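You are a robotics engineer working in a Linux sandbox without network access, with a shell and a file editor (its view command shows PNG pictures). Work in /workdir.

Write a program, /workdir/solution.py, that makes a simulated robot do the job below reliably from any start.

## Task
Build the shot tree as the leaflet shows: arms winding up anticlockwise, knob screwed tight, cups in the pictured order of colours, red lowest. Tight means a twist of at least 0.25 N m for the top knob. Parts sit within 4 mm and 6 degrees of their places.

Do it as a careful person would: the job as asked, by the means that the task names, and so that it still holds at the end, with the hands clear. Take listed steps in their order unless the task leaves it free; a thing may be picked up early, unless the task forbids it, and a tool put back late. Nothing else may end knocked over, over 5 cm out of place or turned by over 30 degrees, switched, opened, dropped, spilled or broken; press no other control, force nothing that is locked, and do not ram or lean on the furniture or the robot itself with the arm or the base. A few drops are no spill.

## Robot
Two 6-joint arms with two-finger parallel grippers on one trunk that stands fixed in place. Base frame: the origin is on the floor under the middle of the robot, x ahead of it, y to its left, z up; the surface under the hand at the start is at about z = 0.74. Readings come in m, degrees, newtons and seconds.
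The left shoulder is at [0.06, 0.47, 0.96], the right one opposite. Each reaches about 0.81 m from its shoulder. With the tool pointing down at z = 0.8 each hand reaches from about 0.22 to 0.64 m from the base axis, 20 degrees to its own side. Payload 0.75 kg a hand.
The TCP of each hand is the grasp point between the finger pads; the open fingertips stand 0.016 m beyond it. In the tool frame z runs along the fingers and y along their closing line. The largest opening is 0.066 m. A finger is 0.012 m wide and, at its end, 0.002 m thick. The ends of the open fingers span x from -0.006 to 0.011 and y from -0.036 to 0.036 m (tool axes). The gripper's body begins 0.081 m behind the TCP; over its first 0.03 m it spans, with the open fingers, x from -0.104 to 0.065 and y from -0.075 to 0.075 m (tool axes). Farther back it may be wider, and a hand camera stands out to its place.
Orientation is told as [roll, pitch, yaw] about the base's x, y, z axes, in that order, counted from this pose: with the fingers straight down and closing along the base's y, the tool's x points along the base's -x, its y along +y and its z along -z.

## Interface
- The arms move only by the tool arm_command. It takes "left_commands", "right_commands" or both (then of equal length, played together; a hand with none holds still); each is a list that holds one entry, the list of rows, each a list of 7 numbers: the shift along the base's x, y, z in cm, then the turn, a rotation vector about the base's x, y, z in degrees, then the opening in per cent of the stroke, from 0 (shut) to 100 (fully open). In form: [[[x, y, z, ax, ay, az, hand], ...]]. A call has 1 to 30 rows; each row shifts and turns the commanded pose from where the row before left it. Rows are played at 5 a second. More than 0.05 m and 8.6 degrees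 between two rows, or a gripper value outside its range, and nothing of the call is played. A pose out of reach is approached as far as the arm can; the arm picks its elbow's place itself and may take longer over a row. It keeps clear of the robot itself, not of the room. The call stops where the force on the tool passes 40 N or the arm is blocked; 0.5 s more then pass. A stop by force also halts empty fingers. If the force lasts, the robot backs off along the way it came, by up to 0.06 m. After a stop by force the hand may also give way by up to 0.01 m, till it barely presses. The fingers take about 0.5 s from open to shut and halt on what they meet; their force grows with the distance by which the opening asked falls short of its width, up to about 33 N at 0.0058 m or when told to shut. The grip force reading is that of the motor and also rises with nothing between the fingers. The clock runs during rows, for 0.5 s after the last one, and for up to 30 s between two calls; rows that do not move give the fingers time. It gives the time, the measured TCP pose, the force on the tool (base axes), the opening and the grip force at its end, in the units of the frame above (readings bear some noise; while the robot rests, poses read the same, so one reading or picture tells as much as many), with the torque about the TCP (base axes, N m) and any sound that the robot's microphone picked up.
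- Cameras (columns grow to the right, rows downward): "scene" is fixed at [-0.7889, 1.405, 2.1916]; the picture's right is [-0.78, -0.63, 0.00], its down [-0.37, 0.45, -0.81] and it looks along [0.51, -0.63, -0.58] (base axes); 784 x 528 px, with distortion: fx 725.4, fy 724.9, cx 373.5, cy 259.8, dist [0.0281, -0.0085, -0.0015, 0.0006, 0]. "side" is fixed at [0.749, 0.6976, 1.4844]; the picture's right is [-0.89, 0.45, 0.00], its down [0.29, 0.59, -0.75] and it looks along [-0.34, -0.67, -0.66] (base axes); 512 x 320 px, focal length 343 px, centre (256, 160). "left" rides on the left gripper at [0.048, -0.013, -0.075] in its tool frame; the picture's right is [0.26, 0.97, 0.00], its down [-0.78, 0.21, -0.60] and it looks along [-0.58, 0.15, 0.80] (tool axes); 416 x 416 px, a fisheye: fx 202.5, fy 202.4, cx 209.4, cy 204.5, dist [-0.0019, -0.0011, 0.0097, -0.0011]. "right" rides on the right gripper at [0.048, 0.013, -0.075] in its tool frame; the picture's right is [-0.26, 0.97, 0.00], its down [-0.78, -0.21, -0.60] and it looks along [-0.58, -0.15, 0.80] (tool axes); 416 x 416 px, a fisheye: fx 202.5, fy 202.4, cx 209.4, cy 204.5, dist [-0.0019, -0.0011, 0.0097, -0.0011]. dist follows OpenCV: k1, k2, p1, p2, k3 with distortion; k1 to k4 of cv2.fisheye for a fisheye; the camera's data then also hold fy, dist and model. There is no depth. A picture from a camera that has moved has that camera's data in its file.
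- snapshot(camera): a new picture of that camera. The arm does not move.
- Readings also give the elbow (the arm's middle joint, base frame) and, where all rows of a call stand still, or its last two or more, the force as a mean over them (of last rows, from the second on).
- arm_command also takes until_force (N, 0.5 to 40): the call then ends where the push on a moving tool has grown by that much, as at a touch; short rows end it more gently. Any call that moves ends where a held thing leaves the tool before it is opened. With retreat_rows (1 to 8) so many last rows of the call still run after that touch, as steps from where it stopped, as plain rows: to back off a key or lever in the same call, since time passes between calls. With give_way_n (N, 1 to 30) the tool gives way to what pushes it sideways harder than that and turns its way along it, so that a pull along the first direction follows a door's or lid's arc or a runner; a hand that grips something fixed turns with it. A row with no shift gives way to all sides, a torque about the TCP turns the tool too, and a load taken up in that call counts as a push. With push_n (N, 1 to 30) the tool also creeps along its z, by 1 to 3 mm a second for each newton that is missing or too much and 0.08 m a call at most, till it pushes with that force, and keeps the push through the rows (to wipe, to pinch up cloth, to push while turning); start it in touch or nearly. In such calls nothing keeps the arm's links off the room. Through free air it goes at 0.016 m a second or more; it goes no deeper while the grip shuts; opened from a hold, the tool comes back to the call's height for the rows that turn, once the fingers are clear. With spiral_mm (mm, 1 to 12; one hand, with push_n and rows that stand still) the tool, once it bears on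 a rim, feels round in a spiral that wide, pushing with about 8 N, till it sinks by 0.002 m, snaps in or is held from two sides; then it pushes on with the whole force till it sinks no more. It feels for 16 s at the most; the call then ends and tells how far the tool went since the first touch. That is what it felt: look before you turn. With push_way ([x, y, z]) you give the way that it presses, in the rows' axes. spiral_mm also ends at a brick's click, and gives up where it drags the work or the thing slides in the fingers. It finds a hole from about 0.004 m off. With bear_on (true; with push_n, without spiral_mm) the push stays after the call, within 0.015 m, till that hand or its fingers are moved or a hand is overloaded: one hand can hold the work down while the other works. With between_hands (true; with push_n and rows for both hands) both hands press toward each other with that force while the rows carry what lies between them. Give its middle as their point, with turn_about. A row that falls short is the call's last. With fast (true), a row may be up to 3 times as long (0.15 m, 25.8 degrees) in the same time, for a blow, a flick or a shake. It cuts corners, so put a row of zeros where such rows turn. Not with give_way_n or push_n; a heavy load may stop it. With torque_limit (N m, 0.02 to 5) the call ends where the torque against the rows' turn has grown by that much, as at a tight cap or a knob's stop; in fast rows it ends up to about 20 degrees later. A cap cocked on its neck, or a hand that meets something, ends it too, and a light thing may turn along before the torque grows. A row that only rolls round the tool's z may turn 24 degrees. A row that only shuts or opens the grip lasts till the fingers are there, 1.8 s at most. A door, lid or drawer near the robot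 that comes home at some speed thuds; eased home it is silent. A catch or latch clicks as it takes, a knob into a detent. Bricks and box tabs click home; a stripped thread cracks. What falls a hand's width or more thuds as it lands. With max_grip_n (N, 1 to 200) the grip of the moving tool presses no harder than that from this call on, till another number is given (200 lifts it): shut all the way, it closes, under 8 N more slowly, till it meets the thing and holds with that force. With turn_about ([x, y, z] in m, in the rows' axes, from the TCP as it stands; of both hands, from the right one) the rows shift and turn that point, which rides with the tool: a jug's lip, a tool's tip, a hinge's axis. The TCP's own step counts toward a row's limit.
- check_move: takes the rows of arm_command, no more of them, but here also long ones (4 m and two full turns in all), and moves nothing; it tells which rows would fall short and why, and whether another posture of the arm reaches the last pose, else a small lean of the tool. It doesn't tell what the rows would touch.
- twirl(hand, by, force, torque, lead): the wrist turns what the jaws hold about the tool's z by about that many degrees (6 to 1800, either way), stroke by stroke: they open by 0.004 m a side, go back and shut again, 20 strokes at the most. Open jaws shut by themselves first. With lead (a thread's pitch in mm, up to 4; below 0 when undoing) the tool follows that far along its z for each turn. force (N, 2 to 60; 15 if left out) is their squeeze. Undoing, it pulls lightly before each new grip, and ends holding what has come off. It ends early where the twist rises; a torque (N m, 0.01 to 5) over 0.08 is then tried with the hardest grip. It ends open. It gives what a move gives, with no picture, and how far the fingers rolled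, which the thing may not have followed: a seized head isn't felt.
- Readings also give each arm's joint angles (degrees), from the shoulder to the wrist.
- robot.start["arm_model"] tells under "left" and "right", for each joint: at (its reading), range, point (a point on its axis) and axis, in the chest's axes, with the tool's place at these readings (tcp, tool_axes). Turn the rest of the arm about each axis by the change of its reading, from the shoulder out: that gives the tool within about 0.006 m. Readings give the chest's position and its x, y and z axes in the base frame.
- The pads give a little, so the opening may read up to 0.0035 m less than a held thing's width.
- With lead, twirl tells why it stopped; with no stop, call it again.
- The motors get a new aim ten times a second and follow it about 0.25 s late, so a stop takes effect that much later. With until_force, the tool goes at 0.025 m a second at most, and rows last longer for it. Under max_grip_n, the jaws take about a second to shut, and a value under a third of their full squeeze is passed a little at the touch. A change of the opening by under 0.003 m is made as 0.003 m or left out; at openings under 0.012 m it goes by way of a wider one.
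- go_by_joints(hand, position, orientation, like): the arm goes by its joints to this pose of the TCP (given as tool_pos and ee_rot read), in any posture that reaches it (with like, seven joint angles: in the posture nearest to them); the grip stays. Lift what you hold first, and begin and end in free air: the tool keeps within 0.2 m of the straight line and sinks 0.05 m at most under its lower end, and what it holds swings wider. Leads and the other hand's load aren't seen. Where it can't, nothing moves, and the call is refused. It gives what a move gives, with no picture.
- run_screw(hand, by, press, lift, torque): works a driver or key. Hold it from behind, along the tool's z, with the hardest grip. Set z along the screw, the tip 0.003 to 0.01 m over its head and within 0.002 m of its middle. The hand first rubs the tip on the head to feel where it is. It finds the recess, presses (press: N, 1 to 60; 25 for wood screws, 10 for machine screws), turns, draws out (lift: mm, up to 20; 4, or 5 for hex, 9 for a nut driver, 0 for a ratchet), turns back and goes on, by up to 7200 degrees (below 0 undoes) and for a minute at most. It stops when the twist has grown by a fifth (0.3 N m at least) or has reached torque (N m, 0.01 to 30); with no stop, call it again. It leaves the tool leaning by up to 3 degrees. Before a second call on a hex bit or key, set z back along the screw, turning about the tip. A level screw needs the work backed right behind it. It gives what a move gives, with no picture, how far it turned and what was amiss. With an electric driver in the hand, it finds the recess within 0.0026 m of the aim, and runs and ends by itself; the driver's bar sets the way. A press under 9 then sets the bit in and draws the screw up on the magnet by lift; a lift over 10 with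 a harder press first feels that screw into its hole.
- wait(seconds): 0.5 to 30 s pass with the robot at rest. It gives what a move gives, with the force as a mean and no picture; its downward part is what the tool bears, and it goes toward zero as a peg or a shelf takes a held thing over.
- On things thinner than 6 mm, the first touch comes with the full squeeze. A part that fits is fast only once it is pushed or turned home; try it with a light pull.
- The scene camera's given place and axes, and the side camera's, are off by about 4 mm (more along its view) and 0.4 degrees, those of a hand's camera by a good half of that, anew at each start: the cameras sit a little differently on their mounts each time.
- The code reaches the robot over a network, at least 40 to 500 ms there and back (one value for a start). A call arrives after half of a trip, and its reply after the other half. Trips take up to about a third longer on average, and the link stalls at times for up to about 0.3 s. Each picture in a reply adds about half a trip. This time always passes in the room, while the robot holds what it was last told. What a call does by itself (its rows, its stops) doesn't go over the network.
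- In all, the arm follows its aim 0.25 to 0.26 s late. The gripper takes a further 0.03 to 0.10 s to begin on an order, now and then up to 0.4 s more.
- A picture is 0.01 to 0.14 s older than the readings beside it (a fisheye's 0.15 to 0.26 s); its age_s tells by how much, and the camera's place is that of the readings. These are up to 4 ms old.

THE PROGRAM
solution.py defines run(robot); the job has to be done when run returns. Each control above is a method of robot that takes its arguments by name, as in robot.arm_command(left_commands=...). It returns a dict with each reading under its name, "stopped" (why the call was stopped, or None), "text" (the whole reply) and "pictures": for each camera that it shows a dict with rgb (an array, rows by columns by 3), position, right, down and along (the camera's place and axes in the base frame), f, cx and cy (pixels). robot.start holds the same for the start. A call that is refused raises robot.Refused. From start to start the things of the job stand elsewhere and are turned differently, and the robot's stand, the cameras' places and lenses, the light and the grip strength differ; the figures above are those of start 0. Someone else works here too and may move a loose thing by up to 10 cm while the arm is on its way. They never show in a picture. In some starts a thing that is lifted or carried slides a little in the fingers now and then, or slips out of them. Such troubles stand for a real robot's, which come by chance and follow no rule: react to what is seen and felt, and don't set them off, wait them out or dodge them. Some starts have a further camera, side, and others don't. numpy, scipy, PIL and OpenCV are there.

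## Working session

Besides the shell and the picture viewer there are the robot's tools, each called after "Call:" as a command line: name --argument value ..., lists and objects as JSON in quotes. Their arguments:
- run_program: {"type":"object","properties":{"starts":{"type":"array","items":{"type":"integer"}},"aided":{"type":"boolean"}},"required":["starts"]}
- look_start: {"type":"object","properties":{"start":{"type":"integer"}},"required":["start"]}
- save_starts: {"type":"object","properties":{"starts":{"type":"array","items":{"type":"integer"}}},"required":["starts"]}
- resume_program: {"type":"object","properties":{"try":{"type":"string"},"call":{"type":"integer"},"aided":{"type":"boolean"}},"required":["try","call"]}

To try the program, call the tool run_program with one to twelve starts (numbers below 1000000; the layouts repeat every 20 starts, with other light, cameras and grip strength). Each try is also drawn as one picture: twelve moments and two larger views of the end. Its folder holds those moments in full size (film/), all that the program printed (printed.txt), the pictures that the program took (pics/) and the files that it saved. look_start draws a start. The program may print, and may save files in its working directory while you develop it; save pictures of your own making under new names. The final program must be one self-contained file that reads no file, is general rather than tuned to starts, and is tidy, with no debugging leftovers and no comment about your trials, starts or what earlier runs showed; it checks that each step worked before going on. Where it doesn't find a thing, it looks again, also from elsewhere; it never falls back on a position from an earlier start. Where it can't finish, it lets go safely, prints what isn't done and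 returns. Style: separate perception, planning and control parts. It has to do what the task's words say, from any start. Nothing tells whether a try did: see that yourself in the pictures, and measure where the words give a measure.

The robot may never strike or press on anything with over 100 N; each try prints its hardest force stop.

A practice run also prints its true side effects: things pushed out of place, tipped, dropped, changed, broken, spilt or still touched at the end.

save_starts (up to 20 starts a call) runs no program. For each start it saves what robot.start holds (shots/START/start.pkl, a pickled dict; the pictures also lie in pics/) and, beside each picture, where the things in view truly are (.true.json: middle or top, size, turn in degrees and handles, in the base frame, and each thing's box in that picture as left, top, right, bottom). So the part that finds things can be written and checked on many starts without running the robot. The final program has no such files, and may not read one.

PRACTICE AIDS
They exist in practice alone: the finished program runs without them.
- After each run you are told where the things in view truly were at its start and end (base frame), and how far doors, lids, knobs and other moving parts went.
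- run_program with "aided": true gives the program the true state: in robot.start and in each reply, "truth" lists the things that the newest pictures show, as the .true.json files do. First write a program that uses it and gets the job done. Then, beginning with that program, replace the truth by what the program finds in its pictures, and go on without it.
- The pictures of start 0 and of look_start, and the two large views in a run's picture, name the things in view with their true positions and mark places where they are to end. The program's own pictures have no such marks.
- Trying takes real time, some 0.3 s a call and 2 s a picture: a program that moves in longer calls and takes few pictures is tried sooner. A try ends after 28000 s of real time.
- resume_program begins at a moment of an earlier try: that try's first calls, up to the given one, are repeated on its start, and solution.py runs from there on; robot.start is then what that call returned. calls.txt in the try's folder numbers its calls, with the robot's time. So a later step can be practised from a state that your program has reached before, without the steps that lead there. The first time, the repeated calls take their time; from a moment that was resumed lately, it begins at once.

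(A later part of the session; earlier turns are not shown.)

View /workdir/v/a.png

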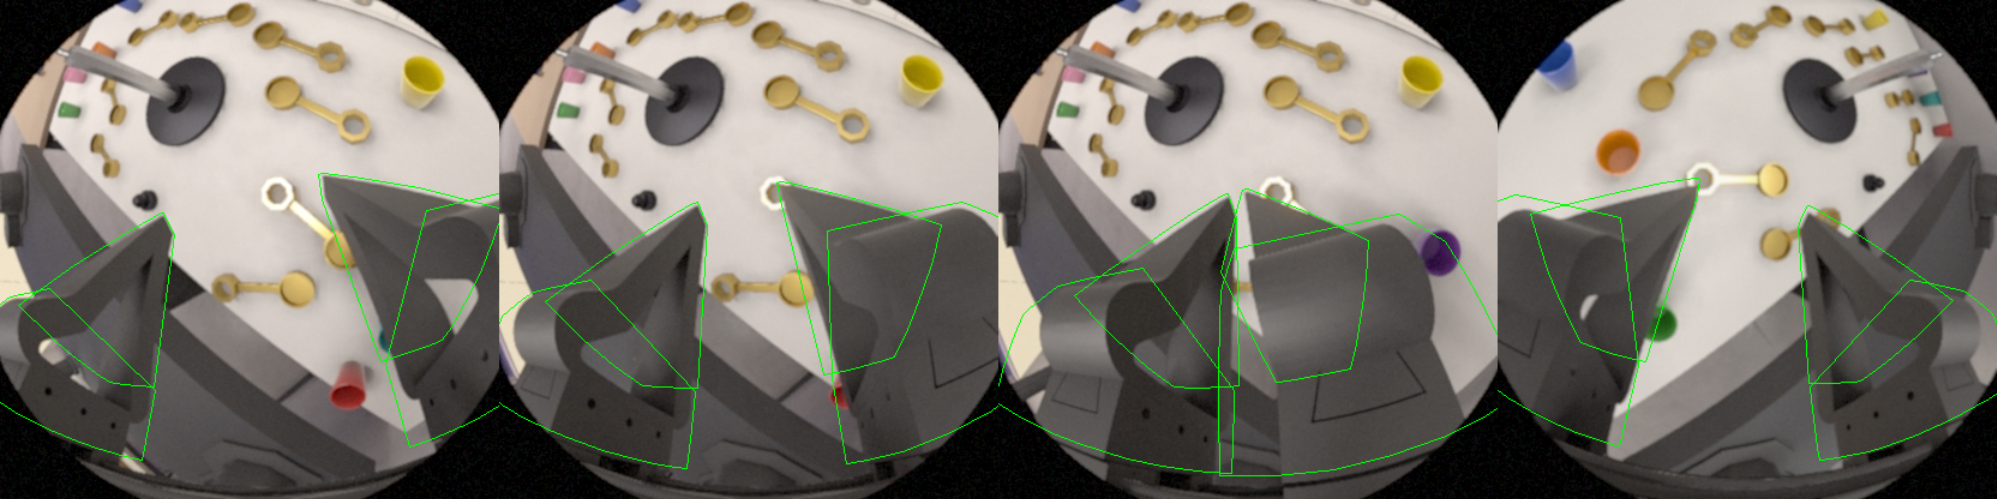

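```bash
cd /workdir; ls -la . src runs | head -120; cat src/a_geometry.py
```

```text
.:
total 136
drwxr-xr-x  9 agent agent 4096 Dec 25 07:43 .
drwxr-xr-x 22 root  root  4096 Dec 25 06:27 ..
drwxr-xr-x  2 agent agent 4096 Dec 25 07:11 __pycache__
-rw-r--r--  1 agent agent  823 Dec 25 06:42 an1.py
-rw-r--r--  1 agent agent  888 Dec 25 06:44 an2.py
-rw-r--r--  1 agent agent 2227 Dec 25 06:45 an3.py
-rw-r--r--  1 agent agent 1705 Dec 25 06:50 an4.py
-rw-r--r--  1 agent agent 2174 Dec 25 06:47 dev.py
-rw-r--r--  1 agent agent 3739 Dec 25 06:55 dev2.py
-rw-r--r--  1 agent agent 1629 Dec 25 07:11 f1.py
-rw-r--r--  1 agent agent 1110 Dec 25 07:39 fg.py
-rw-r--r--  1 agent agent 1625 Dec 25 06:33 geo.py
-rw-r--r--  1 agent agent 8356 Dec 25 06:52 geom.pkl
-rw-r--r--  1 agent agent 3730 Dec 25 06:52 geomfit.py
-rw-r--r--  1 agent agent 2256 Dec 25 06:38 kin.py
-rw-r--r--  1 agent agent  163 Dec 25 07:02 lay.py
-rw-r--r--  1 agent agent  681 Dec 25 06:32 mont.py
drwxr-xr-x  2 agent agent 4096 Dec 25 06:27 pics
-rw-r--r--  1 agent agent 1048 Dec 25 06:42 plot.py
-rw-r--r--  1 agent agent 3107 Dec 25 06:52 pnp.py
-rw-r--r--  1 agent agent  869 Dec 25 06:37 postpos.py
drwxr-xr-x 21 agent agent 4096 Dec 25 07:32 runs
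drwxr-xr-x 22 agent agent 4096 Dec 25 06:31 shots
-rw-r--r--  1 agent agent  705 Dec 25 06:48 show.py
-rw-r--r--  1 agent agent 1070 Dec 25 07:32 solution.py
drwxr-xr-x  2 agent agent 4096 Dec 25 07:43 src
drwxr-xr-x  3 agent agent 4096 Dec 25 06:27 start0
-rw-r--r--  1 agent agent  813 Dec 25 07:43 t1.py
-rw-r--r--  1 agent agent  241 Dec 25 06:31 up.py
drwxr-xr-x  2 agent agent 4096 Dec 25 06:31 v
-rw-r--r--  1 agent agent 6290 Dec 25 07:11 vis.py

runs:
total 84
drwxr-xr-x 21 agent agent 4096 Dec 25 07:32 .
drwxr-xr-x  9 agent agent 4096 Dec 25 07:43 ..
drwxr-xr-x  4 agent agent 4096 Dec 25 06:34 002_start0
drwxr-xr-x  4 agent agent 4096 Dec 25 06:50 003_start0
drwxr-xr-x  4 agent agent 4096 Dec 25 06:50 003_start5
drwxr-xr-x  4 agent agent 4096 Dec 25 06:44 004_start0
drwxr-xr-x  4 agent agent 4096 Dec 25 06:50 005_start0
drwxr-xr-x  4 agent agent 4096 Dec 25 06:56 006_start0
drwxr-xr-x  4 agent agent 4096 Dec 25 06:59 007_start0
drwxr-xr-x  4 agent agent 4096 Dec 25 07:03 008_start0
drwxr-xr-x  4 agent agent 4096 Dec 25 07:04 009_start0
drwxr-xr-x  4 agent agent 4096 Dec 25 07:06 010_start0
drwxr-xr-x  4 agent agent 4096 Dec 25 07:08 011_start0
drwxr-xr-x  4 agent agent 4096 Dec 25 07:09 012_start0
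drwxr-xr-x  4 agent agent 4096 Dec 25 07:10 013_start0
drwxr-xr-x  4 agent agent 4096 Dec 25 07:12 014_start0
drwxr-xr-x  4 agent agent 4096 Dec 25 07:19 015_start0
drwxr-xr-x  4 agent agent 4096 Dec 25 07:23 016_start0
drwxr-xr-x  4 agent agent 4096 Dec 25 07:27 017_start0
drwxr-xr-x  4 agent agent 4096 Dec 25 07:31 018_start0
drwxr-xr-x  4 agent agent 4096 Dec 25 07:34 019_start0

src:
total 20
drwxr-xr-x 2 agent agent  4096 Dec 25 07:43 .
drwxr-xr-x 9 agent agent  4096 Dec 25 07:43 ..
-rw-r--r-- 1 agent agent 11046 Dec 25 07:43 a_geometry.py
"""Builds the shot tree: eight arms up the post, the knob screwed tight, eight cups on the dishes.

Perception calibrates both robot arms against the things on the table and keeps a map of these things.
Planning picks grasps, places to hand things over and free paths on that map.
Control turns joint paths into rows for the robot. The job strings the steps together and checks each.
Lengths are in metres, angles in radians, poses 4 x 4 matrices; z = 0 is the table top.
"""
import itertools
from collections import namedtuple

import cv2
import numpy as np
from scipy.optimize import least_squares, linear_sum_assignment
from scipy.sparse.csgraph import dijkstra
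from scipy.spatial.transform import Rotation

MM = 1e-3
DEG = np.pi / 180
UP = np.array([0.0, 0.0, 1.0])
SIDES = {"right": -1, "left": 1}
COLOUR_ORDER = ["red", "orange", "yellow", "green", "teal", "blue", "purple", "pink"]


class Trouble(Exception):
    """A step did not work."""


# ======================================================================================================
# Geometry
# ======================================================================================================

def rot(axis, angle):
    """Rotation matrices about a coordinate axis (0, 1 or 2) for one angle or an array of them."""
    angle = np.asarray(angle, float)
    i, j = (axis + 1) % 3, (axis + 2) % 3
    R = np.zeros(angle.shape + (3, 3))
    R[..., axis, axis] = 1
    R[..., i, i] = R[..., j, j] = np.cos(angle)
    R[..., j, i] = np.sin(angle)
    R[..., i, j] = -np.sin(angle)
    return R


def pose(R=np.eye(3), p=(0, 0, 0)):
    R, p = np.asarray(R, float), np.asarray(p, float)
    T = np.zeros(np.broadcast_shapes(R.shape[:-2], p.shape[:-1]) + (4, 4))
    T[..., :3, :3], T[..., :3, 3], T[..., 3, 3] = R, p, 1
    return T


def flat_pose(x, y, yaw=0.0, z=0.0):
    return pose(rot(2, yaw), (x, y, z))


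def raised(T, height):
    """The pose moved up by a height, or by each of an array of heights."""
    return pose(p=np.multiply.outer(height, UP)) @ T


def invert(T):
    return np.linalg.inv(T)


def moved(T, points):
    return points @ np.swapaxes(T[..., :3, :3], -1, -2) + T[..., None, :3, 3]


def from_twist(x):
    return pose(cv2.Rodrigues(np.array(x[3:], float))[0], x[:3])


def to_twist(T):
    return np.r_[T[:3, 3], Rotation.from_matrix(T[:3, :3]).as_rotvec()]


def adjoint(T):
    """Carries a small twist from the frame T into the frame that T is given in."""
    A = np.zeros((6, 6))
    A[:3, :3] = A[3:, 3:] = T[:3, :3]
    A[:3, 3:] = np.cross(T[:3, 3], T[:3, :3].T).T
    return A


def unit(v):
    return v / (np.linalg.norm(v, axis=-1, keepdims=True) + 1e-12)


def wrap(angle, period=2 * np.pi):
    return (angle + period / 2) % period - period / 2


def yaw_of(T):
    return np.arctan2(T[1, 0], T[0, 0])


def tilt_of(T):
    return np.arccos(np.clip(T[2, 2], -1, 1))


def spread(shift, turn):
    """Covariance of a twist; shift in mm and turn in degrees, each one number or three."""
    return np.diag(np.r_[np.ones(3) * shift * MM, np.ones(3) * turn * DEG] ** 2)


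# ======================================================================================================
# The robot's build
# ======================================================================================================

TABLE_HEIGHT = 0.74
SHOULDER = {side: np.array([0.06, 0.47 * sign, 0.96 - TABLE_HEIGHT]) for side, sign in SIDES.items()}
UPPER_ARM, ELBOW_KINK = np.hypot(0.3, 0.05955), np.arctan2(0.05955, 0.3)
FOREARM, WRIST_TO_TCP = 0.3, 0.1997
JOINT_MIN = np.array([-110, -95, 25, -150, 12, -171]) * DEG
JOINT_MAX = np.array([110, 66, 168, 150, 122, 171]) * DEG
FINGERS_DOWN = np.diag([-1.0, 1.0, -1.0])
FLANGE_TO_TOOL = rot(1, np.pi / 2)
STROKE = 0.066
PINCH = np.array([0.004, 0.0, 0.012])  # where the fingertips touch a thing, in the tool frame


def forward(side, q):
    """Elbow, wrist and tool pose for joint angles q[..., 6]."""
    swing = rot(2, q[..., 0])
    elbow = SHOULDER[side] + UPPER_ARM * (swing @ rot(1, q[..., 1] + ELBOW_KINK))[..., 2]
    forearm = swing @ rot(1, q[..., 1] + q[..., 2] - np.pi / 2)
    wrist = elbow + FOREARM * forearm[..., 0]
    flange = forearm @ rot(0, q[..., 3]) @ rot(1, q[..., 4]) @ rot(0, q[..., 5])
    return elbow, wrist, pose(flange @ FLANGE_TO_TOOL, wrist + WRIST_TO_TCP * flange[..., 0])


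def inverse(side, T):
    """Joint angles for tool poses T[..., 4, 4]; a pose out of reach gives a straight elbow."""
    wrist = T[..., :3, 3] - WRIST_TO_TCP * T[..., :3, 2] - SHOULDER[side]
    out, height = np.hypot(wrist[..., 0], wrist[..., 1]), wrist[..., 2]
    span = np.hypot(out, height)
    bend = np.arccos(np.clip((UPPER_ARM ** 2 + span ** 2 - FOREARM ** 2) / (2 * UPPER_ARM * span), -1, 1))
    lean = np.arctan2(out, height) - bend
    dip = np.arctan2(UPPER_ARM * np.cos(lean) - height, out - UPPER_ARM * np.sin(lean))
    swing = np.arctan2(wrist[..., 1], wrist[..., 0])
    M = np.swapaxes(rot(2, swing) @ rot(1, dip), -1, -2) @ T[..., :3, :3] @ FLANGE_TO_TOOL.T
    return np.stack([swing, lean - ELBOW_KINK, dip + np.pi / 2 - lean + ELBOW_KINK,
                     np.arctan2(M[..., 1, 0], -M[..., 2, 0]), np.arccos(np.clip(M[..., 0, 0], -1, 1)),
                     np.arctan2(M[..., 0, 1], M[..., 0, 2])], -1)


def within_limits(q):
    return ((q >= JOINT_MIN) & (q <= JOINT_MAX)).all(-1)


def gravity_levers(side, q):
    """How strongly the arm's weight loads each joint, as lever lengths."""
    elbow, wrist, tool = forward(side, q)
    out = rot(2, q[..., 0])[..., 0]
    forearm = unit(wrist - elbow)
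    hand = 0.05 * tool[..., :3, 2]
    at_elbow = wrist - elbow + hand
    at_shoulder = at_elbow + 1.5 * (elbow - SHOULDER[side])
    pitch_axis = unit(np.cross(forearm, hand))
    zero = np.zeros(q.shape[:-1])
    return np.stack([zero, (at_shoulder * out).sum(-1), (at_elbow * out).sum(-1),
                     -np.cross(forearm, hand)[..., 2], -np.cross(pitch_axis, hand)[..., 2], zero], -1)


def leaning(azimuth, tilt, camera_on_top):
    """Tool orientation whose fingers lean by tilt toward an azimuth and close along a level line."""
    return rot(2, azimuth) @ rot(1, -np.asarray(tilt)) @ FINGERS_DOWN @ rot(2, np.pi * np.asarray(camera_on_top))


def pinching(point, R):
    """Tool pose with orientation R that has its fingertips at a point."""
    return pose(R, point - R @ PINCH)


# Balls (x, y, z, radius; mm) that cover a finger, with y counted outward from its pad, and the rest of a hand.
FINGER_BALLS = MM * np.array([
    (4, 2, 11, 5), (3, 4, -1, 8), (2, 7, -16, 11), (-7, 10, -33, 11), (11, 10, -33, 11),
    (-11, 16, -54, 15), (15, 16, -54, 15), (0, 20, -72, 18)])
BODY_BALLS = MM * np.array(
    [(x, y, -97, 19) for x in (-12, 12) for y in (-60, -30, 0, 30, 60)]
    + [(0, y, -127, 28) for y in (-45, 0, 45)] + [(0, 0, -160, 38), (0, 0, -200, 40)]
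    + [(-88, -8, -113, 26), (-88, 8, -113, 26), (-50, 0, -112, 20), (47, -12, -90, 19), (47, 12, -90, 19)])
# Convex pieces of a finger (mm) as the hand's own camera sees it.
FINGER_OUTLINE = [MM * np.array(piece) for piece in (
    [(x, y, 16) for x in (-2, 9.5) for y in (0, 2)] + [(x, y, -46) for x in (-21, 24) for y in (2.5, 24)],
    [(x, y, z) for x, z in ((-25, -46), (26, -44), (29, -55), (26, -72), (-25, -72)) for y in (5, 30)])]


def hand_balls(opening):
    finger = FINGER_BALLS + (0, opening / 2, 0, 0)
    return np.vstack([finger, finger * (1, -1, 1, 1), BODY_BALLS])


# ======================================================================================================
# The parts' shapes
# ======================================================================================================

BASE_RADIUS, BASE_HEIGHT, FIRST_SEAT = 0.078, 0.012, 0.0335
POST_FLAT, POST_SHOULDER, POST_TOP, STUD_TOP = 0.012, 0.1945, 0.2005, 0.214
RING_FLAT, BORE_FLAT, RING_HEIGHT = 0.018, 0.01235, 0.0212
ARM_LENGTH, DISH_RADIUS, DISH_HEIGHT, DISH_FLOOR = 0.098, 0.023, 0.014, 0.004
CUP_FOOT, CUP_RIM, CUP_HEIGHT = 0.017, 0.0225, 0.056
KNOB_RADIUS, KNURL_HEIGHT, KNOB_HEIGHT, THREAD_PITCH = 0.018, 0.013, 0.0365, 0.00125
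FACET = np.pi / 4

# layers: groups of convex pieces, later groups in front; hole: the two mouths of a bore;
# rims: (loop, width) on top faces; drums: upright cylinders (x, bottom, top, radius, bore) that fill the part.
Shape = namedtuple("Shape", "name layers hole rims drums centre")


def circle(radius, z, x=0.0, corners=32, phase=0.0):
    a = (np.arange(corners) + phase) * 2 * np.pi / corners
    return np.c_[x + radius * np.cos(a), radius * np.sin(a), np.full(corners, z)]


def octagon(flat, z):
    return circle(flat / np.cos(FACET / 2), z, corners=8, phase=0.5)


def lathe(*profile, x=0.0, corners=32):
    return np.vstack([circle(radius, z, x, corners) for radius, z in profile])


ARM = Shape(
    "arm",
    [[np.vstack([octagon(RING_FLAT, 0), octagon(RING_FLAT, RING_HEIGHT)]),
      np.array(list(itertools.product((RING_FLAT, ARM_LENGTH - 0.022), (-0.005, 0.005), (0, 0.008)))),
      lathe((DISH_RADIUS, 0), (DISH_RADIUS, DISH_HEIGHT), x=ARM_LENGTH)]],
    (octagon(BORE_FLAT, 0), octagon(BORE_FLAT, RING_HEIGHT)),
    [(octagon(BORE_FLAT, RING_HEIGHT), 0.005)],
    np.array([(0, 0, RING_HEIGHT, 0.019, 0.0125), (ARM_LENGTH, 0, DISH_HEIGHT, DISH_RADIUS, 0)]
             + [(x, 0, 0.008, 0.006, 0) for x in (0.025, 0.036, 0.047, 0.058, 0.069)]),
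    np.array([0.05, 0, 0.008]))
CUP = Shape(
    "cup", [[lathe((CUP_FOOT, 0), (CUP_RIM, CUP_HEIGHT))]], None, [],
    np.array([(0, 0, 0.02, 0.019, 0), (0, 0.02, 0.04, 0.021, 0), (0, 0.04, CUP_HEIGHT, CUP_RIM, 0)]),
    np.array([0, 0, 0.03]))
KNOB = Shape(
    "knob",
    [[lathe((KNOB_RADIUS, 0), (KNOB_RADIUS, KNURL_HEIGHT)),
      lathe((0.0073, KNURL_HEIGHT), (0.0122, 0.0287), (0.00785, KNOB_HEIGHT))]], None, [],
    np.array([(0, 0, KNURL_HEIGHT, KNOB_RADIUS, 0), (0, KNURL_HEIGHT, KNOB_HEIGHT, 0.0122, 0)]),
    np.array([0, 0, 0.013]))
TREE = Shape(
    "tree",
    [[lathe((BASE_RADIUS, 0), (BASE_RADIUS, BASE_HEIGHT), corners=64)],
     [np.vstack([octagon(POST_FLAT, FIRST_SEAT), octagon(POST_FLAT, POST_SHOULDER), octagon(0.009, POST_TOP)]),
      lathe((0.004, POST_TOP), (0.004, STUD_TOP), corners=16)]], None,
    [(octagon(0.009, POST_TOP), 0.003)],
    np.array([(0, 0, BASE_HEIGHT, BASE_RADIUS, 0), (0, 0, FIRST_SEAT, 0.019, 0), (0, 0, POST_TOP, 0.013, 0),
              (0, 0, STUD_TOP, 0.004, 0)]),
    np.array([0, 0, 0.1]))


def seat(level):
    """Pose of the arm on that level (0 is the lowest) in the frame of the base."""
    return flat_pose(0, 0, level * FACET, FIRST_SEAT + level * RING_HEIGHT)


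def balls_of(shape):
    """Balls (x, y, z, radius) that roughly cover a part."""
    x, bottom, top, radius, _ = shape.drums.T
    half = np.minimum(radius, (top - bottom) / 2 + 0.002)
    balls = []
    for k in range(len(x)):
        inner = radius[k] - half[k]
        centres = circle(inner, (bottom[k] + top[k]) / 2, x[k], 6 if inner > 0.002 else 1)
        balls.append(np.c_[centres, np.full(len(centres), half[k])])
    return np.vstack(balls)
```

```bash
cd /workdir; cat dev2.py; cat vis.py; cat f1.py
```

```text
import pickle,sys
from kin import *
np.set_printoptions(precision=2,suppress=True,linewidth=200)
def grav(h,q,m=(0.5,1,0.05,0.0)):
    P,A,p,R=chain(h,q); t=np.zeros(6)
    for j in range(6):
        v=m[0]*(P[2]-P[j])*(j<2)+m[1]*(P[3]-P[j])*(j<3)+m[2]*R[:,2]+m[3]*R[:,0]
        t[j]=-np.cross(A[j],v)[2]
    return t
SAG=np.array([0,2.3,1.3,7,7,0])*D
def fric(h,q): return (np.array([0.16,0.5,0.4,0.16,0.27,0.25])+np.array([0,1.15,0,0,0,0])*np.abs(grav(h,q)))*D
def bias(h,q): return SAG*grav(h,q)
CAL={'right':(np.array([0.76,-0.4,1.08,-1.47,-1.73,-1.37])*D,np.zeros(3)),'left':(np.array([1.31,-0.93,1.55,-4.3,-2.15,1.24])*D,np.zeros(3))}
class Hand:
    def __init__(s,d,h):
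        s.d,s.h=d,h; s.g=100; s.off,s.shift=CAL[h]; s.c=s.q()-bias(h,s.q())
    def q(s):
        r=s.d.r; return ik(s.h,np.array(r[s.h+'_tool_pos']),Rof(r[s.h+'_ee_rot']),near=canon(s.h,r[s.h+'_joint angles']))
    def pose(s): p,R=fk(s.h,s.q()+s.off); return p+s.shift,R
    def solve(s,p,R,near=None):
        q=ik(s.h,np.array(p)-s.shift,R,near=None if near is None else near+s.off)
        assert q is not None,('unreachable',p)
        return q-s.off
    def send(s,cs,**k):
        rows=[]; p0,R0_=fk(s.h,s.c)
        for c in cs:
            p,R=fk(s.h,c); w=logR(R@R0_.T)/D; n=max(1,int(np.ceil(max(np.linalg.norm(p-p0)/0.049,np.linalg.norm(w)/8.5))))
            rows+=[list((p-p0)*100/n)+list(w/n)+[s.g]]*n; p0,R0_=p,R
        for i in range(0,len(rows),30):
            s.d.r=s.d.robot.arm_command(**{s.h+'_commands':[rows[i:i+30]]},**k)
            if s.d.r['stopped']: break
        s.c=cs[-1]
    def follow(s,qs,hold=1,relax=True,gain=0.5,**k):
        q0=s.q(); cs=[]; st=np.zeros(6)
        for q in qs:
            dq=q-q0; mv=np.abs(dq)>0.04*D; st=np.where(mv,np.sign(dq)*fric(s.h,q),st); q0=np.where(mv,q,q0); cs.append(q-bias(s.h,q)+st)
        cs+=[cs[-1]]*hold
        if relax: cs.append(qs[-1]-bias(s.h,qs[-1]))
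        qa=s.q(); s.send(cs,**k); e=s.q()-qs[-1]
        s.c=s.c+e*(1 if s.d.r['stopped'] else gain)
        s.d.rec('go',h=s.h,qa=qa,qd=qs[-1],qm=s.q(),hold=hold)
        return e
    def line(s,p,R,step=0.02,ang=6,g=None,tag='',**k):
        if g is not None: s.g=g
        p0,R0_=s.pose(); p=np.array(p,float); w=logR(R@R0_.T); n=max(1,int(np.ceil(max(np.linalg.norm(p-p0)/step,np.linalg.norm(w)/D/ang)))); q=s.q(); qs=[]
        for i in range(1,n+1): q=s.solve(p0+(p-p0)*i/n,rv(w*i/n)@R0_,q); qs.append(q)
        e=s.follow(qs,**k); s.report(p,R,tag)
    def joints(s,p,R,g=None,tag='',**k):
        if g is not None: s.g=g
        q0=s.q(); q=s.solve(p,R); n=max(1,int(np.ceil(np.abs(q-q0).max()/D/6)))
        s.follow([q0+(q-q0)*i/n for i in range(1,n+1)],**k); s.report(p,R,tag)
    def report(s,p,R,tag=''):
        pm,Rm=s.pose(); r=s.d.r
        print(tag,s.h[0],'p',pm*1000,'err',(pm-p)*1000,logR(Rm@R.T)/D,'F',r[s.h+'_ft_force'],'T',r[s.h+'_ft_torque'],'w',r[s.h+'_grip_width'],r[s.h+'_gripper_force'],r['stopped'] or '',r['time_s'],[l for l in r['text'].split('\n') if 'sound' in l or 'heard' in l] or '')
    def grip(s,g,n=2,**k):
        s.g=g; s.send([s.c]*n,**k); s.report(*s.pose(),'grip'); s.d.rec('grip',h=s.h)
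class Dev:
    def __init__(s,robot):
        s.robot=robot; s.r=robot.start; s.log=[]; s.H={h:Hand(s,h) for h in SG}
    def rec(s,kind,**k): s.log.append(dict(kind=kind,r={a:b for a,b in s.r.items() if a!='pictures'},**k))
    def snap(s,c,tag=''):
        r=s.robot.snapshot(camera=c); s.rec('snap',cam=c,pic=r['pictures'][c],tag=tag,truth=r.get('truth')); s.truth=r.get('truth'); return r['pictures'][c]
def main(robot,f):
    d=Dev(robot); out=sys.stdout; sys.stdout=open('out.txt','w',buffering=1)
    try: f(d)
    finally: pickle.dump(d.log,open('log.pkl','wb')); sys.stdout=out
import numpy as np, cv2
from kin import *
from scipy.ndimage import map_coordinates
class Cam:
    def __init__(s,p):
        s.rgb=p['rgb']; s.f=np.array([p['f'],p.get('fy',p['f'])]); s.c=np.array([p['cx'],p['cy']]); s.fish=p.get('model')=='fisheye'
        s.k=np.array(p.get('dist',np.zeros(5)),float)
        u,_,v=np.linalg.svd(np.array([p['right'],p['down'],p['along']],float).T); s.R=u@v; s.t=np.array(p['position'],float)
        s.img=(s.rgb.astype(np.float32)/255)**2.2
    def pc(s,c):
        if s.fish:
            r=np.hypot(c[:,0],c[:,1])+1e-12; t=np.arctan2(r,c[:,2]); k=s.k; t2=t*t
            return s.c+s.f*c[:,:2]*(t*(1+t2*(k[0]+t2*(k[1]+t2*(k[2]+t2*k[3]))))/r)[:,None]
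        x,y=c[:,0]/c[:,2],c[:,1]/c[:,2]; r=x*x+y*y; k=s.k; g=1+r*(k[0]+r*(k[1]+r*k[4]))
        return s.c+s.f*np.c_[x*g+2*k[2]*x*y+k[3]*(r+2*x*x),y*g+k[2]*(r+2*y*y)+2*k[3]*x*y]
    def proj(s,X): return s.pc((np.reshape(X,(-1,3))-s.t)@s.R)
    def rays(s,uv):
        n=(np.reshape(uv,(-1,2))-s.c)/s.f
        if s.fish:
            td=np.hypot(*n.T)+1e-12; t=td; k=s.k
            for _ in range(6): t2=t*t; t=td/(1+t2*(k[0]+t2*(k[1]+t2*(k[2]+t2*k[3]))))
            d=np.c_[n*(np.sin(t)/td)[:,None],np.cos(t)]
        else:
            n=cv2.undistortPoints(n.reshape(-1,1,2),np.eye(3),s.k)[:,0]; d=np.c_[n,np.ones(len(n))]; d/=np.linalg.norm(d,axis=1)[:,None]
        return d@s.R.T
    def onz(s,uv,z):
        d=s.rays(uv); return s.t+d*((z-s.t[2])/d[:,2])[:,None]
def ngon(n,r,z,x=0,ph=0):
    a=(np.arange(n)+ph)*2*np.pi/n; return np.c_[x+r*np.cos(a),r*np.sin(a),np.full(n,z)]
def octa(af,z): return ngon(8,af/np.cos(np.pi/8),z,ph=0.5)
def box(x0,x1,w,z0,z1): return np.array([[x,y,z] for x in (x0,x1) for y in (-w,w) for z in (z0,z1)])
def lathe(*rz,x=0,n=32): return np.vstack([ngon(n,r,z,x) for r,z in rz])
def outline(pieces,eye,step,holes=()):
    """samples on the outer outline: (piece, i, j, w), with outward normals"""
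    V=np.vstack(list(pieces)+[h for H in holes for h in H]); ax=V.mean(0)-eye; dist=np.linalg.norm(ax)
    dirs=V-eye; dirs/=np.linalg.norm(dirs,axis=1)[:,None]; ax=dirs.mean(0); ax/=np.linalg.norm(ax)
    e1=np.cross(ax,[0.3,0.5,0.8]); e1/=np.linalg.norm(e1); B=np.array([e1,np.cross(ax,e1),ax])
    def flat(X): c=(X-eye)@B.T; return c[:,:2]/np.maximum(c[:,2:],1e-4)
    U=flat(V); off=0; hulls=[]
    for P in list(pieces)+[h for H in holes for h in H]:
        hulls.append(off+cv2.convexHull((U[off:off+len(P)]*1000).astype(np.float32),returnPoints=False)[:,0]); off+=len(P)
    def depth(u,H):
        a=U[H]; e=np.roll(a,-1,0)-a; n=np.c_[e[:,1],-e[:,0]]; n/=np.linalg.norm(n,axis=1)[:,None]+1e-12
        return (np.einsum('ij,ij->i',a,n)[None]-u@n.T).min(1)
    I=[];J=[];W=[];S=[];Pc=[]
    for k,H in enumerate(hulls):
        H2=np.roll(H,-1); l=np.arccos(np.clip((dirs[H]*dirs[H2]).sum(1),-1,1)); cum=np.r_[0,np.cumsum(l)]
        t=np.arange(step/2,cum[-1],step); e=np.searchsorted(cum,t)-1; w=(t-cum[e])/l[e]
        u=flat(V[H[e]]*(1-w)[:,None]+V[H2[e]]*w[:,None]); keep=np.ones(len(u),bool)
        if k<len(pieces):
            for m in range(len(pieces)):
                if m!=k: keep&=depth(u,hulls[m])<-0.5*step
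        else:
            o=len(pieces)+((k-len(pieces))^1); keep&=depth(u,hulls[o])>0.5*step
        I+=[H[e][keep]];J+=[H2[e][keep]];W+=[w[keep]];S+=[np.full(keep.sum(),1 if k<len(pieces) else -1)];Pc+=[np.full(keep.sum(),k)]
    I,J,W,S,Pc=map(np.concatenate,(I,J,W,S,Pc))
    X=V[I]*(1-W)[:,None]+V[J]*W[:,None]; N=np.cross(V[J]-V[I],X-eye); N*=(S/np.linalg.norm(N,axis=1))[:,None]
    return dict(X=X,N=N,I=I,J=J,W=W,piece=Pc)
def allv(sh): return np.vstack(list(sh[0])+[h for H in sh[1] for h in H])
def edges(cam,feat,uv,n,rng,ok=None):
    """feat falls from inside to outside"""
    t=np.arange(-rng-1,rng+1.01,0.5); P=uv[:,None]+n[:,None]*t[None,:,None]; tang=np.c_[-n[:,1],n[:,0]]
    prof=sum(cv2.remap(feat,(P+tang[:,None]*o).astype(np.float32),None,cv2.INTER_LINEAR) for o in (-0.7,0.7))/2
    g=(prof[:,:-4]+prof[:,1:-3]-prof[:,3:-1]-prof[:,4:])/3; tt=t[2:-2]
    if g.ndim==3: g=np.linalg.norm(g,axis=2)
    k=np.argmax(g*np.exp(-0.5*(tt/rng)**2*0.7),1); r=np.arange(len(k))
    for _ in range(2):
        k=np.clip(k,1,len(tt)-2); k=k+np.argmax(np.c_[g[r,k-1],g[r,k],g[r,k+1]],1)-1
    good=(k>0)&(k<len(tt)-1); k=np.clip(k,1,len(tt)-2); a,b,c=g[r,k-1],g[r,k],g[r,k+1]
    d=tt[k]+0.5*np.clip(0.5*(a-c)/np.minimum(a-2*b+c,-1e-6),-1,1)
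    if ok is not None:
        q=np.round(uv+n*d[:,None]).astype(int); ins=(q>=0).all(1)&(q[:,0]<ok.shape[1])&(q[:,1]<ok.shape[0]); good&=ins; good[ins]&=ok[q[ins,1],q[ins,0]]
    return d,np.where(good,b,0)
GEO=dict(ao=0.018,ai=0.01235,ah=0.021,L=0.098,dr=0.023,dz0=0.0,dz1=0.014,bw=0.005,bz0=0.0,bz1=0.008,c0=0.017,c1=0.0225,ch=0.056,
         br=0.078,bh=0.012,pa=0.012,pz=0.1945,pa2=0.009,pz2=0.2005,sr=0.004,sz=0.214,kr=0.018,kh=0.013,k2=0.0122,kz2=0.0287,k3=0.00785,kz3=0.0365)
def arm_shape(g=GEO): return [np.vstack([octa(g['ao'],0),octa(g['ao'],g['ah'])]),box(g['ao'],g['L']-g['dr']+0.001,g['bw'],g['bz0'],g['bz1']),lathe((g['dr'],g['dz0']),(g['dr'],g['dz1']),x=g['L'])],[(octa(g['ai'],0),octa(g['ai'],g['ah']))]
def cup_shape(g=GEO): return [lathe((g['c0'],0),(g['c1'],g['ch']))],[]
def tree_shape(g=GEO): return [lathe((g['br'],0),(g['br'],g['bh']),n=64),np.vstack([octa(g['pa'],g['bh']),octa(g['pa'],g['pz']),octa(g['pa2'],g['pz2'])]),lathe((g['sr'],g['pz2']),(g['sr'],g['sz']),n=16)],[]
def knob_shape(g=GEO): return [lathe((g['kr'],0),(g['kr'],g['kh'])),lathe((g['k2']*0.6,g['kh']),(g['k2'],g['kz2']),(g['k3'],g['kz3']))],[]
def samples(cam,shape,R,t,px=3):
    o=outline(shape[0],R.T@(cam.t-t),px/cam.f[0],shape[1]); X=o['X']@R.T+t; uv=cam.proj(X); n=cam.proj(X+o['N']@R.T*1e-4)-uv
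    o.update(uv=uv,n=n/np.linalg.norm(n,axis=1)[:,None],Xw=X); return o
def chroma(cam):
    im=cam.img; v=im.mean(2); sel=v>np.percentile(v,75); w=np.median(im[sel],0); cam.white=w; x=im/w; m=x.mean(2,keepdims=True)
    return np.linalg.norm(x-m,axis=2).astype(np.float32),x
def draw(cam,pts,s=2,img=None,col=(0,255,0)):
    if img is None: img=cv2.resize(cam.rgb[:,:,::-1],None,fx=s,fy=s,interpolation=cv2.INTER_CUBIC)
    for p in pts:
        if np.abs(p).max()<3000: cv2.circle(img,(int(round((p[0]+.5)*s-.5)),int(round((p[1]+.5)*s-.5))),0 if s<3 else 1,col,-1)
    return img
from pnp import *
from dev2 import CAL
def tcam(e):
    h=e['cam']; c=Cam(e['pic']); r=e['r']; p,R=np.array(r[h+'_tool_pos']),Rof(r[h+'_ee_rot']); q=ik(h,p,R,near=canon(h,r[h+'_joint angles'])); pt,Rt=fk(h,q+CAL[h][0])
    c.R=Rt@R.T@c.R; c.t=pt+Rt@R.T@(c.t-p)+Rt@(np.array([-2.7,3.0,3.1])*1e-3); return c,pt,Rt
def fit(cam,sh,R,t,rngs=(10,8,6,4,3,2,2),wr=1e3,sel=None):
    feat=np.sqrt(cam.img); R0_=R
    for rng in rngs:
        S=samples(cam,sh,R,t,2); X,uv,n=S['X'],S['uv'],S['n']; d,st=edges(cam,feat,uv,n,rng); g=st>0.08
        if sel: g&=sel(S)
        X,n,m=X[g],n[g],(uv+n*d[:,None])[g]; c0=X.mean(0)
        for it in range(5):
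            def res(x): return ((cam.proj((X-c0)@(rv(x[3:])@R).T+R@c0+t+x[:3])-m)*n).sum(1)
            r=res(np.zeros(6)); J=np.array([(res(e*1e-5)-r)/1e-5 for e in np.eye(6)]).T; w=1/(1+(r/(rng/4))**2)
            H=J.T@(J*w[:,None])+np.diag([1e3]*3+[wr]*3); x=-np.linalg.solve(H,J.T@(w*r)+np.r_[0,0,0,wr*logR(R@R0_.T)]); R2=rv(x[3:])@R; t=t+x[:3]+R@c0-R2@c0; R=R2
    return R,t,uv,np.median(np.abs(r)),len(r)
if __name__=='__main__':
  L=[e for e in pickle.load(open(glob.glob('runs/%03d*'%int(sys.argv[1]))[0]+'/log.pkl','rb')) if e['kind']=='snap']; ims=[]
  for i in eval(sys.argv[2]):
    c,p,G=tcam(L[i]); R1,t1,u1,m1,n1=fit(c,tree_shape(),np.eye(3),np.array([0.465,-0.01,0.74]))
    R2,t2,u2,m2,n2=fit(c,knob_shape(),np.eye(3),p+G[:,2]*0.013-[0,0,0.006],wr=1e4)
    print(i,'tree',t1*1000,logR(R1)/D,m1,n1,'knob rel',R1.T@(t2-t1)*1000,logR(R1.T@R2)/D,m2,n2,'in hand',G.T@(t2-p)*1000); ims.append(draw(c,np.vstack([u1,u2]),3)[:900,300:1000])
  cv2.imwrite('v/a.png',mont(ims,3))
```

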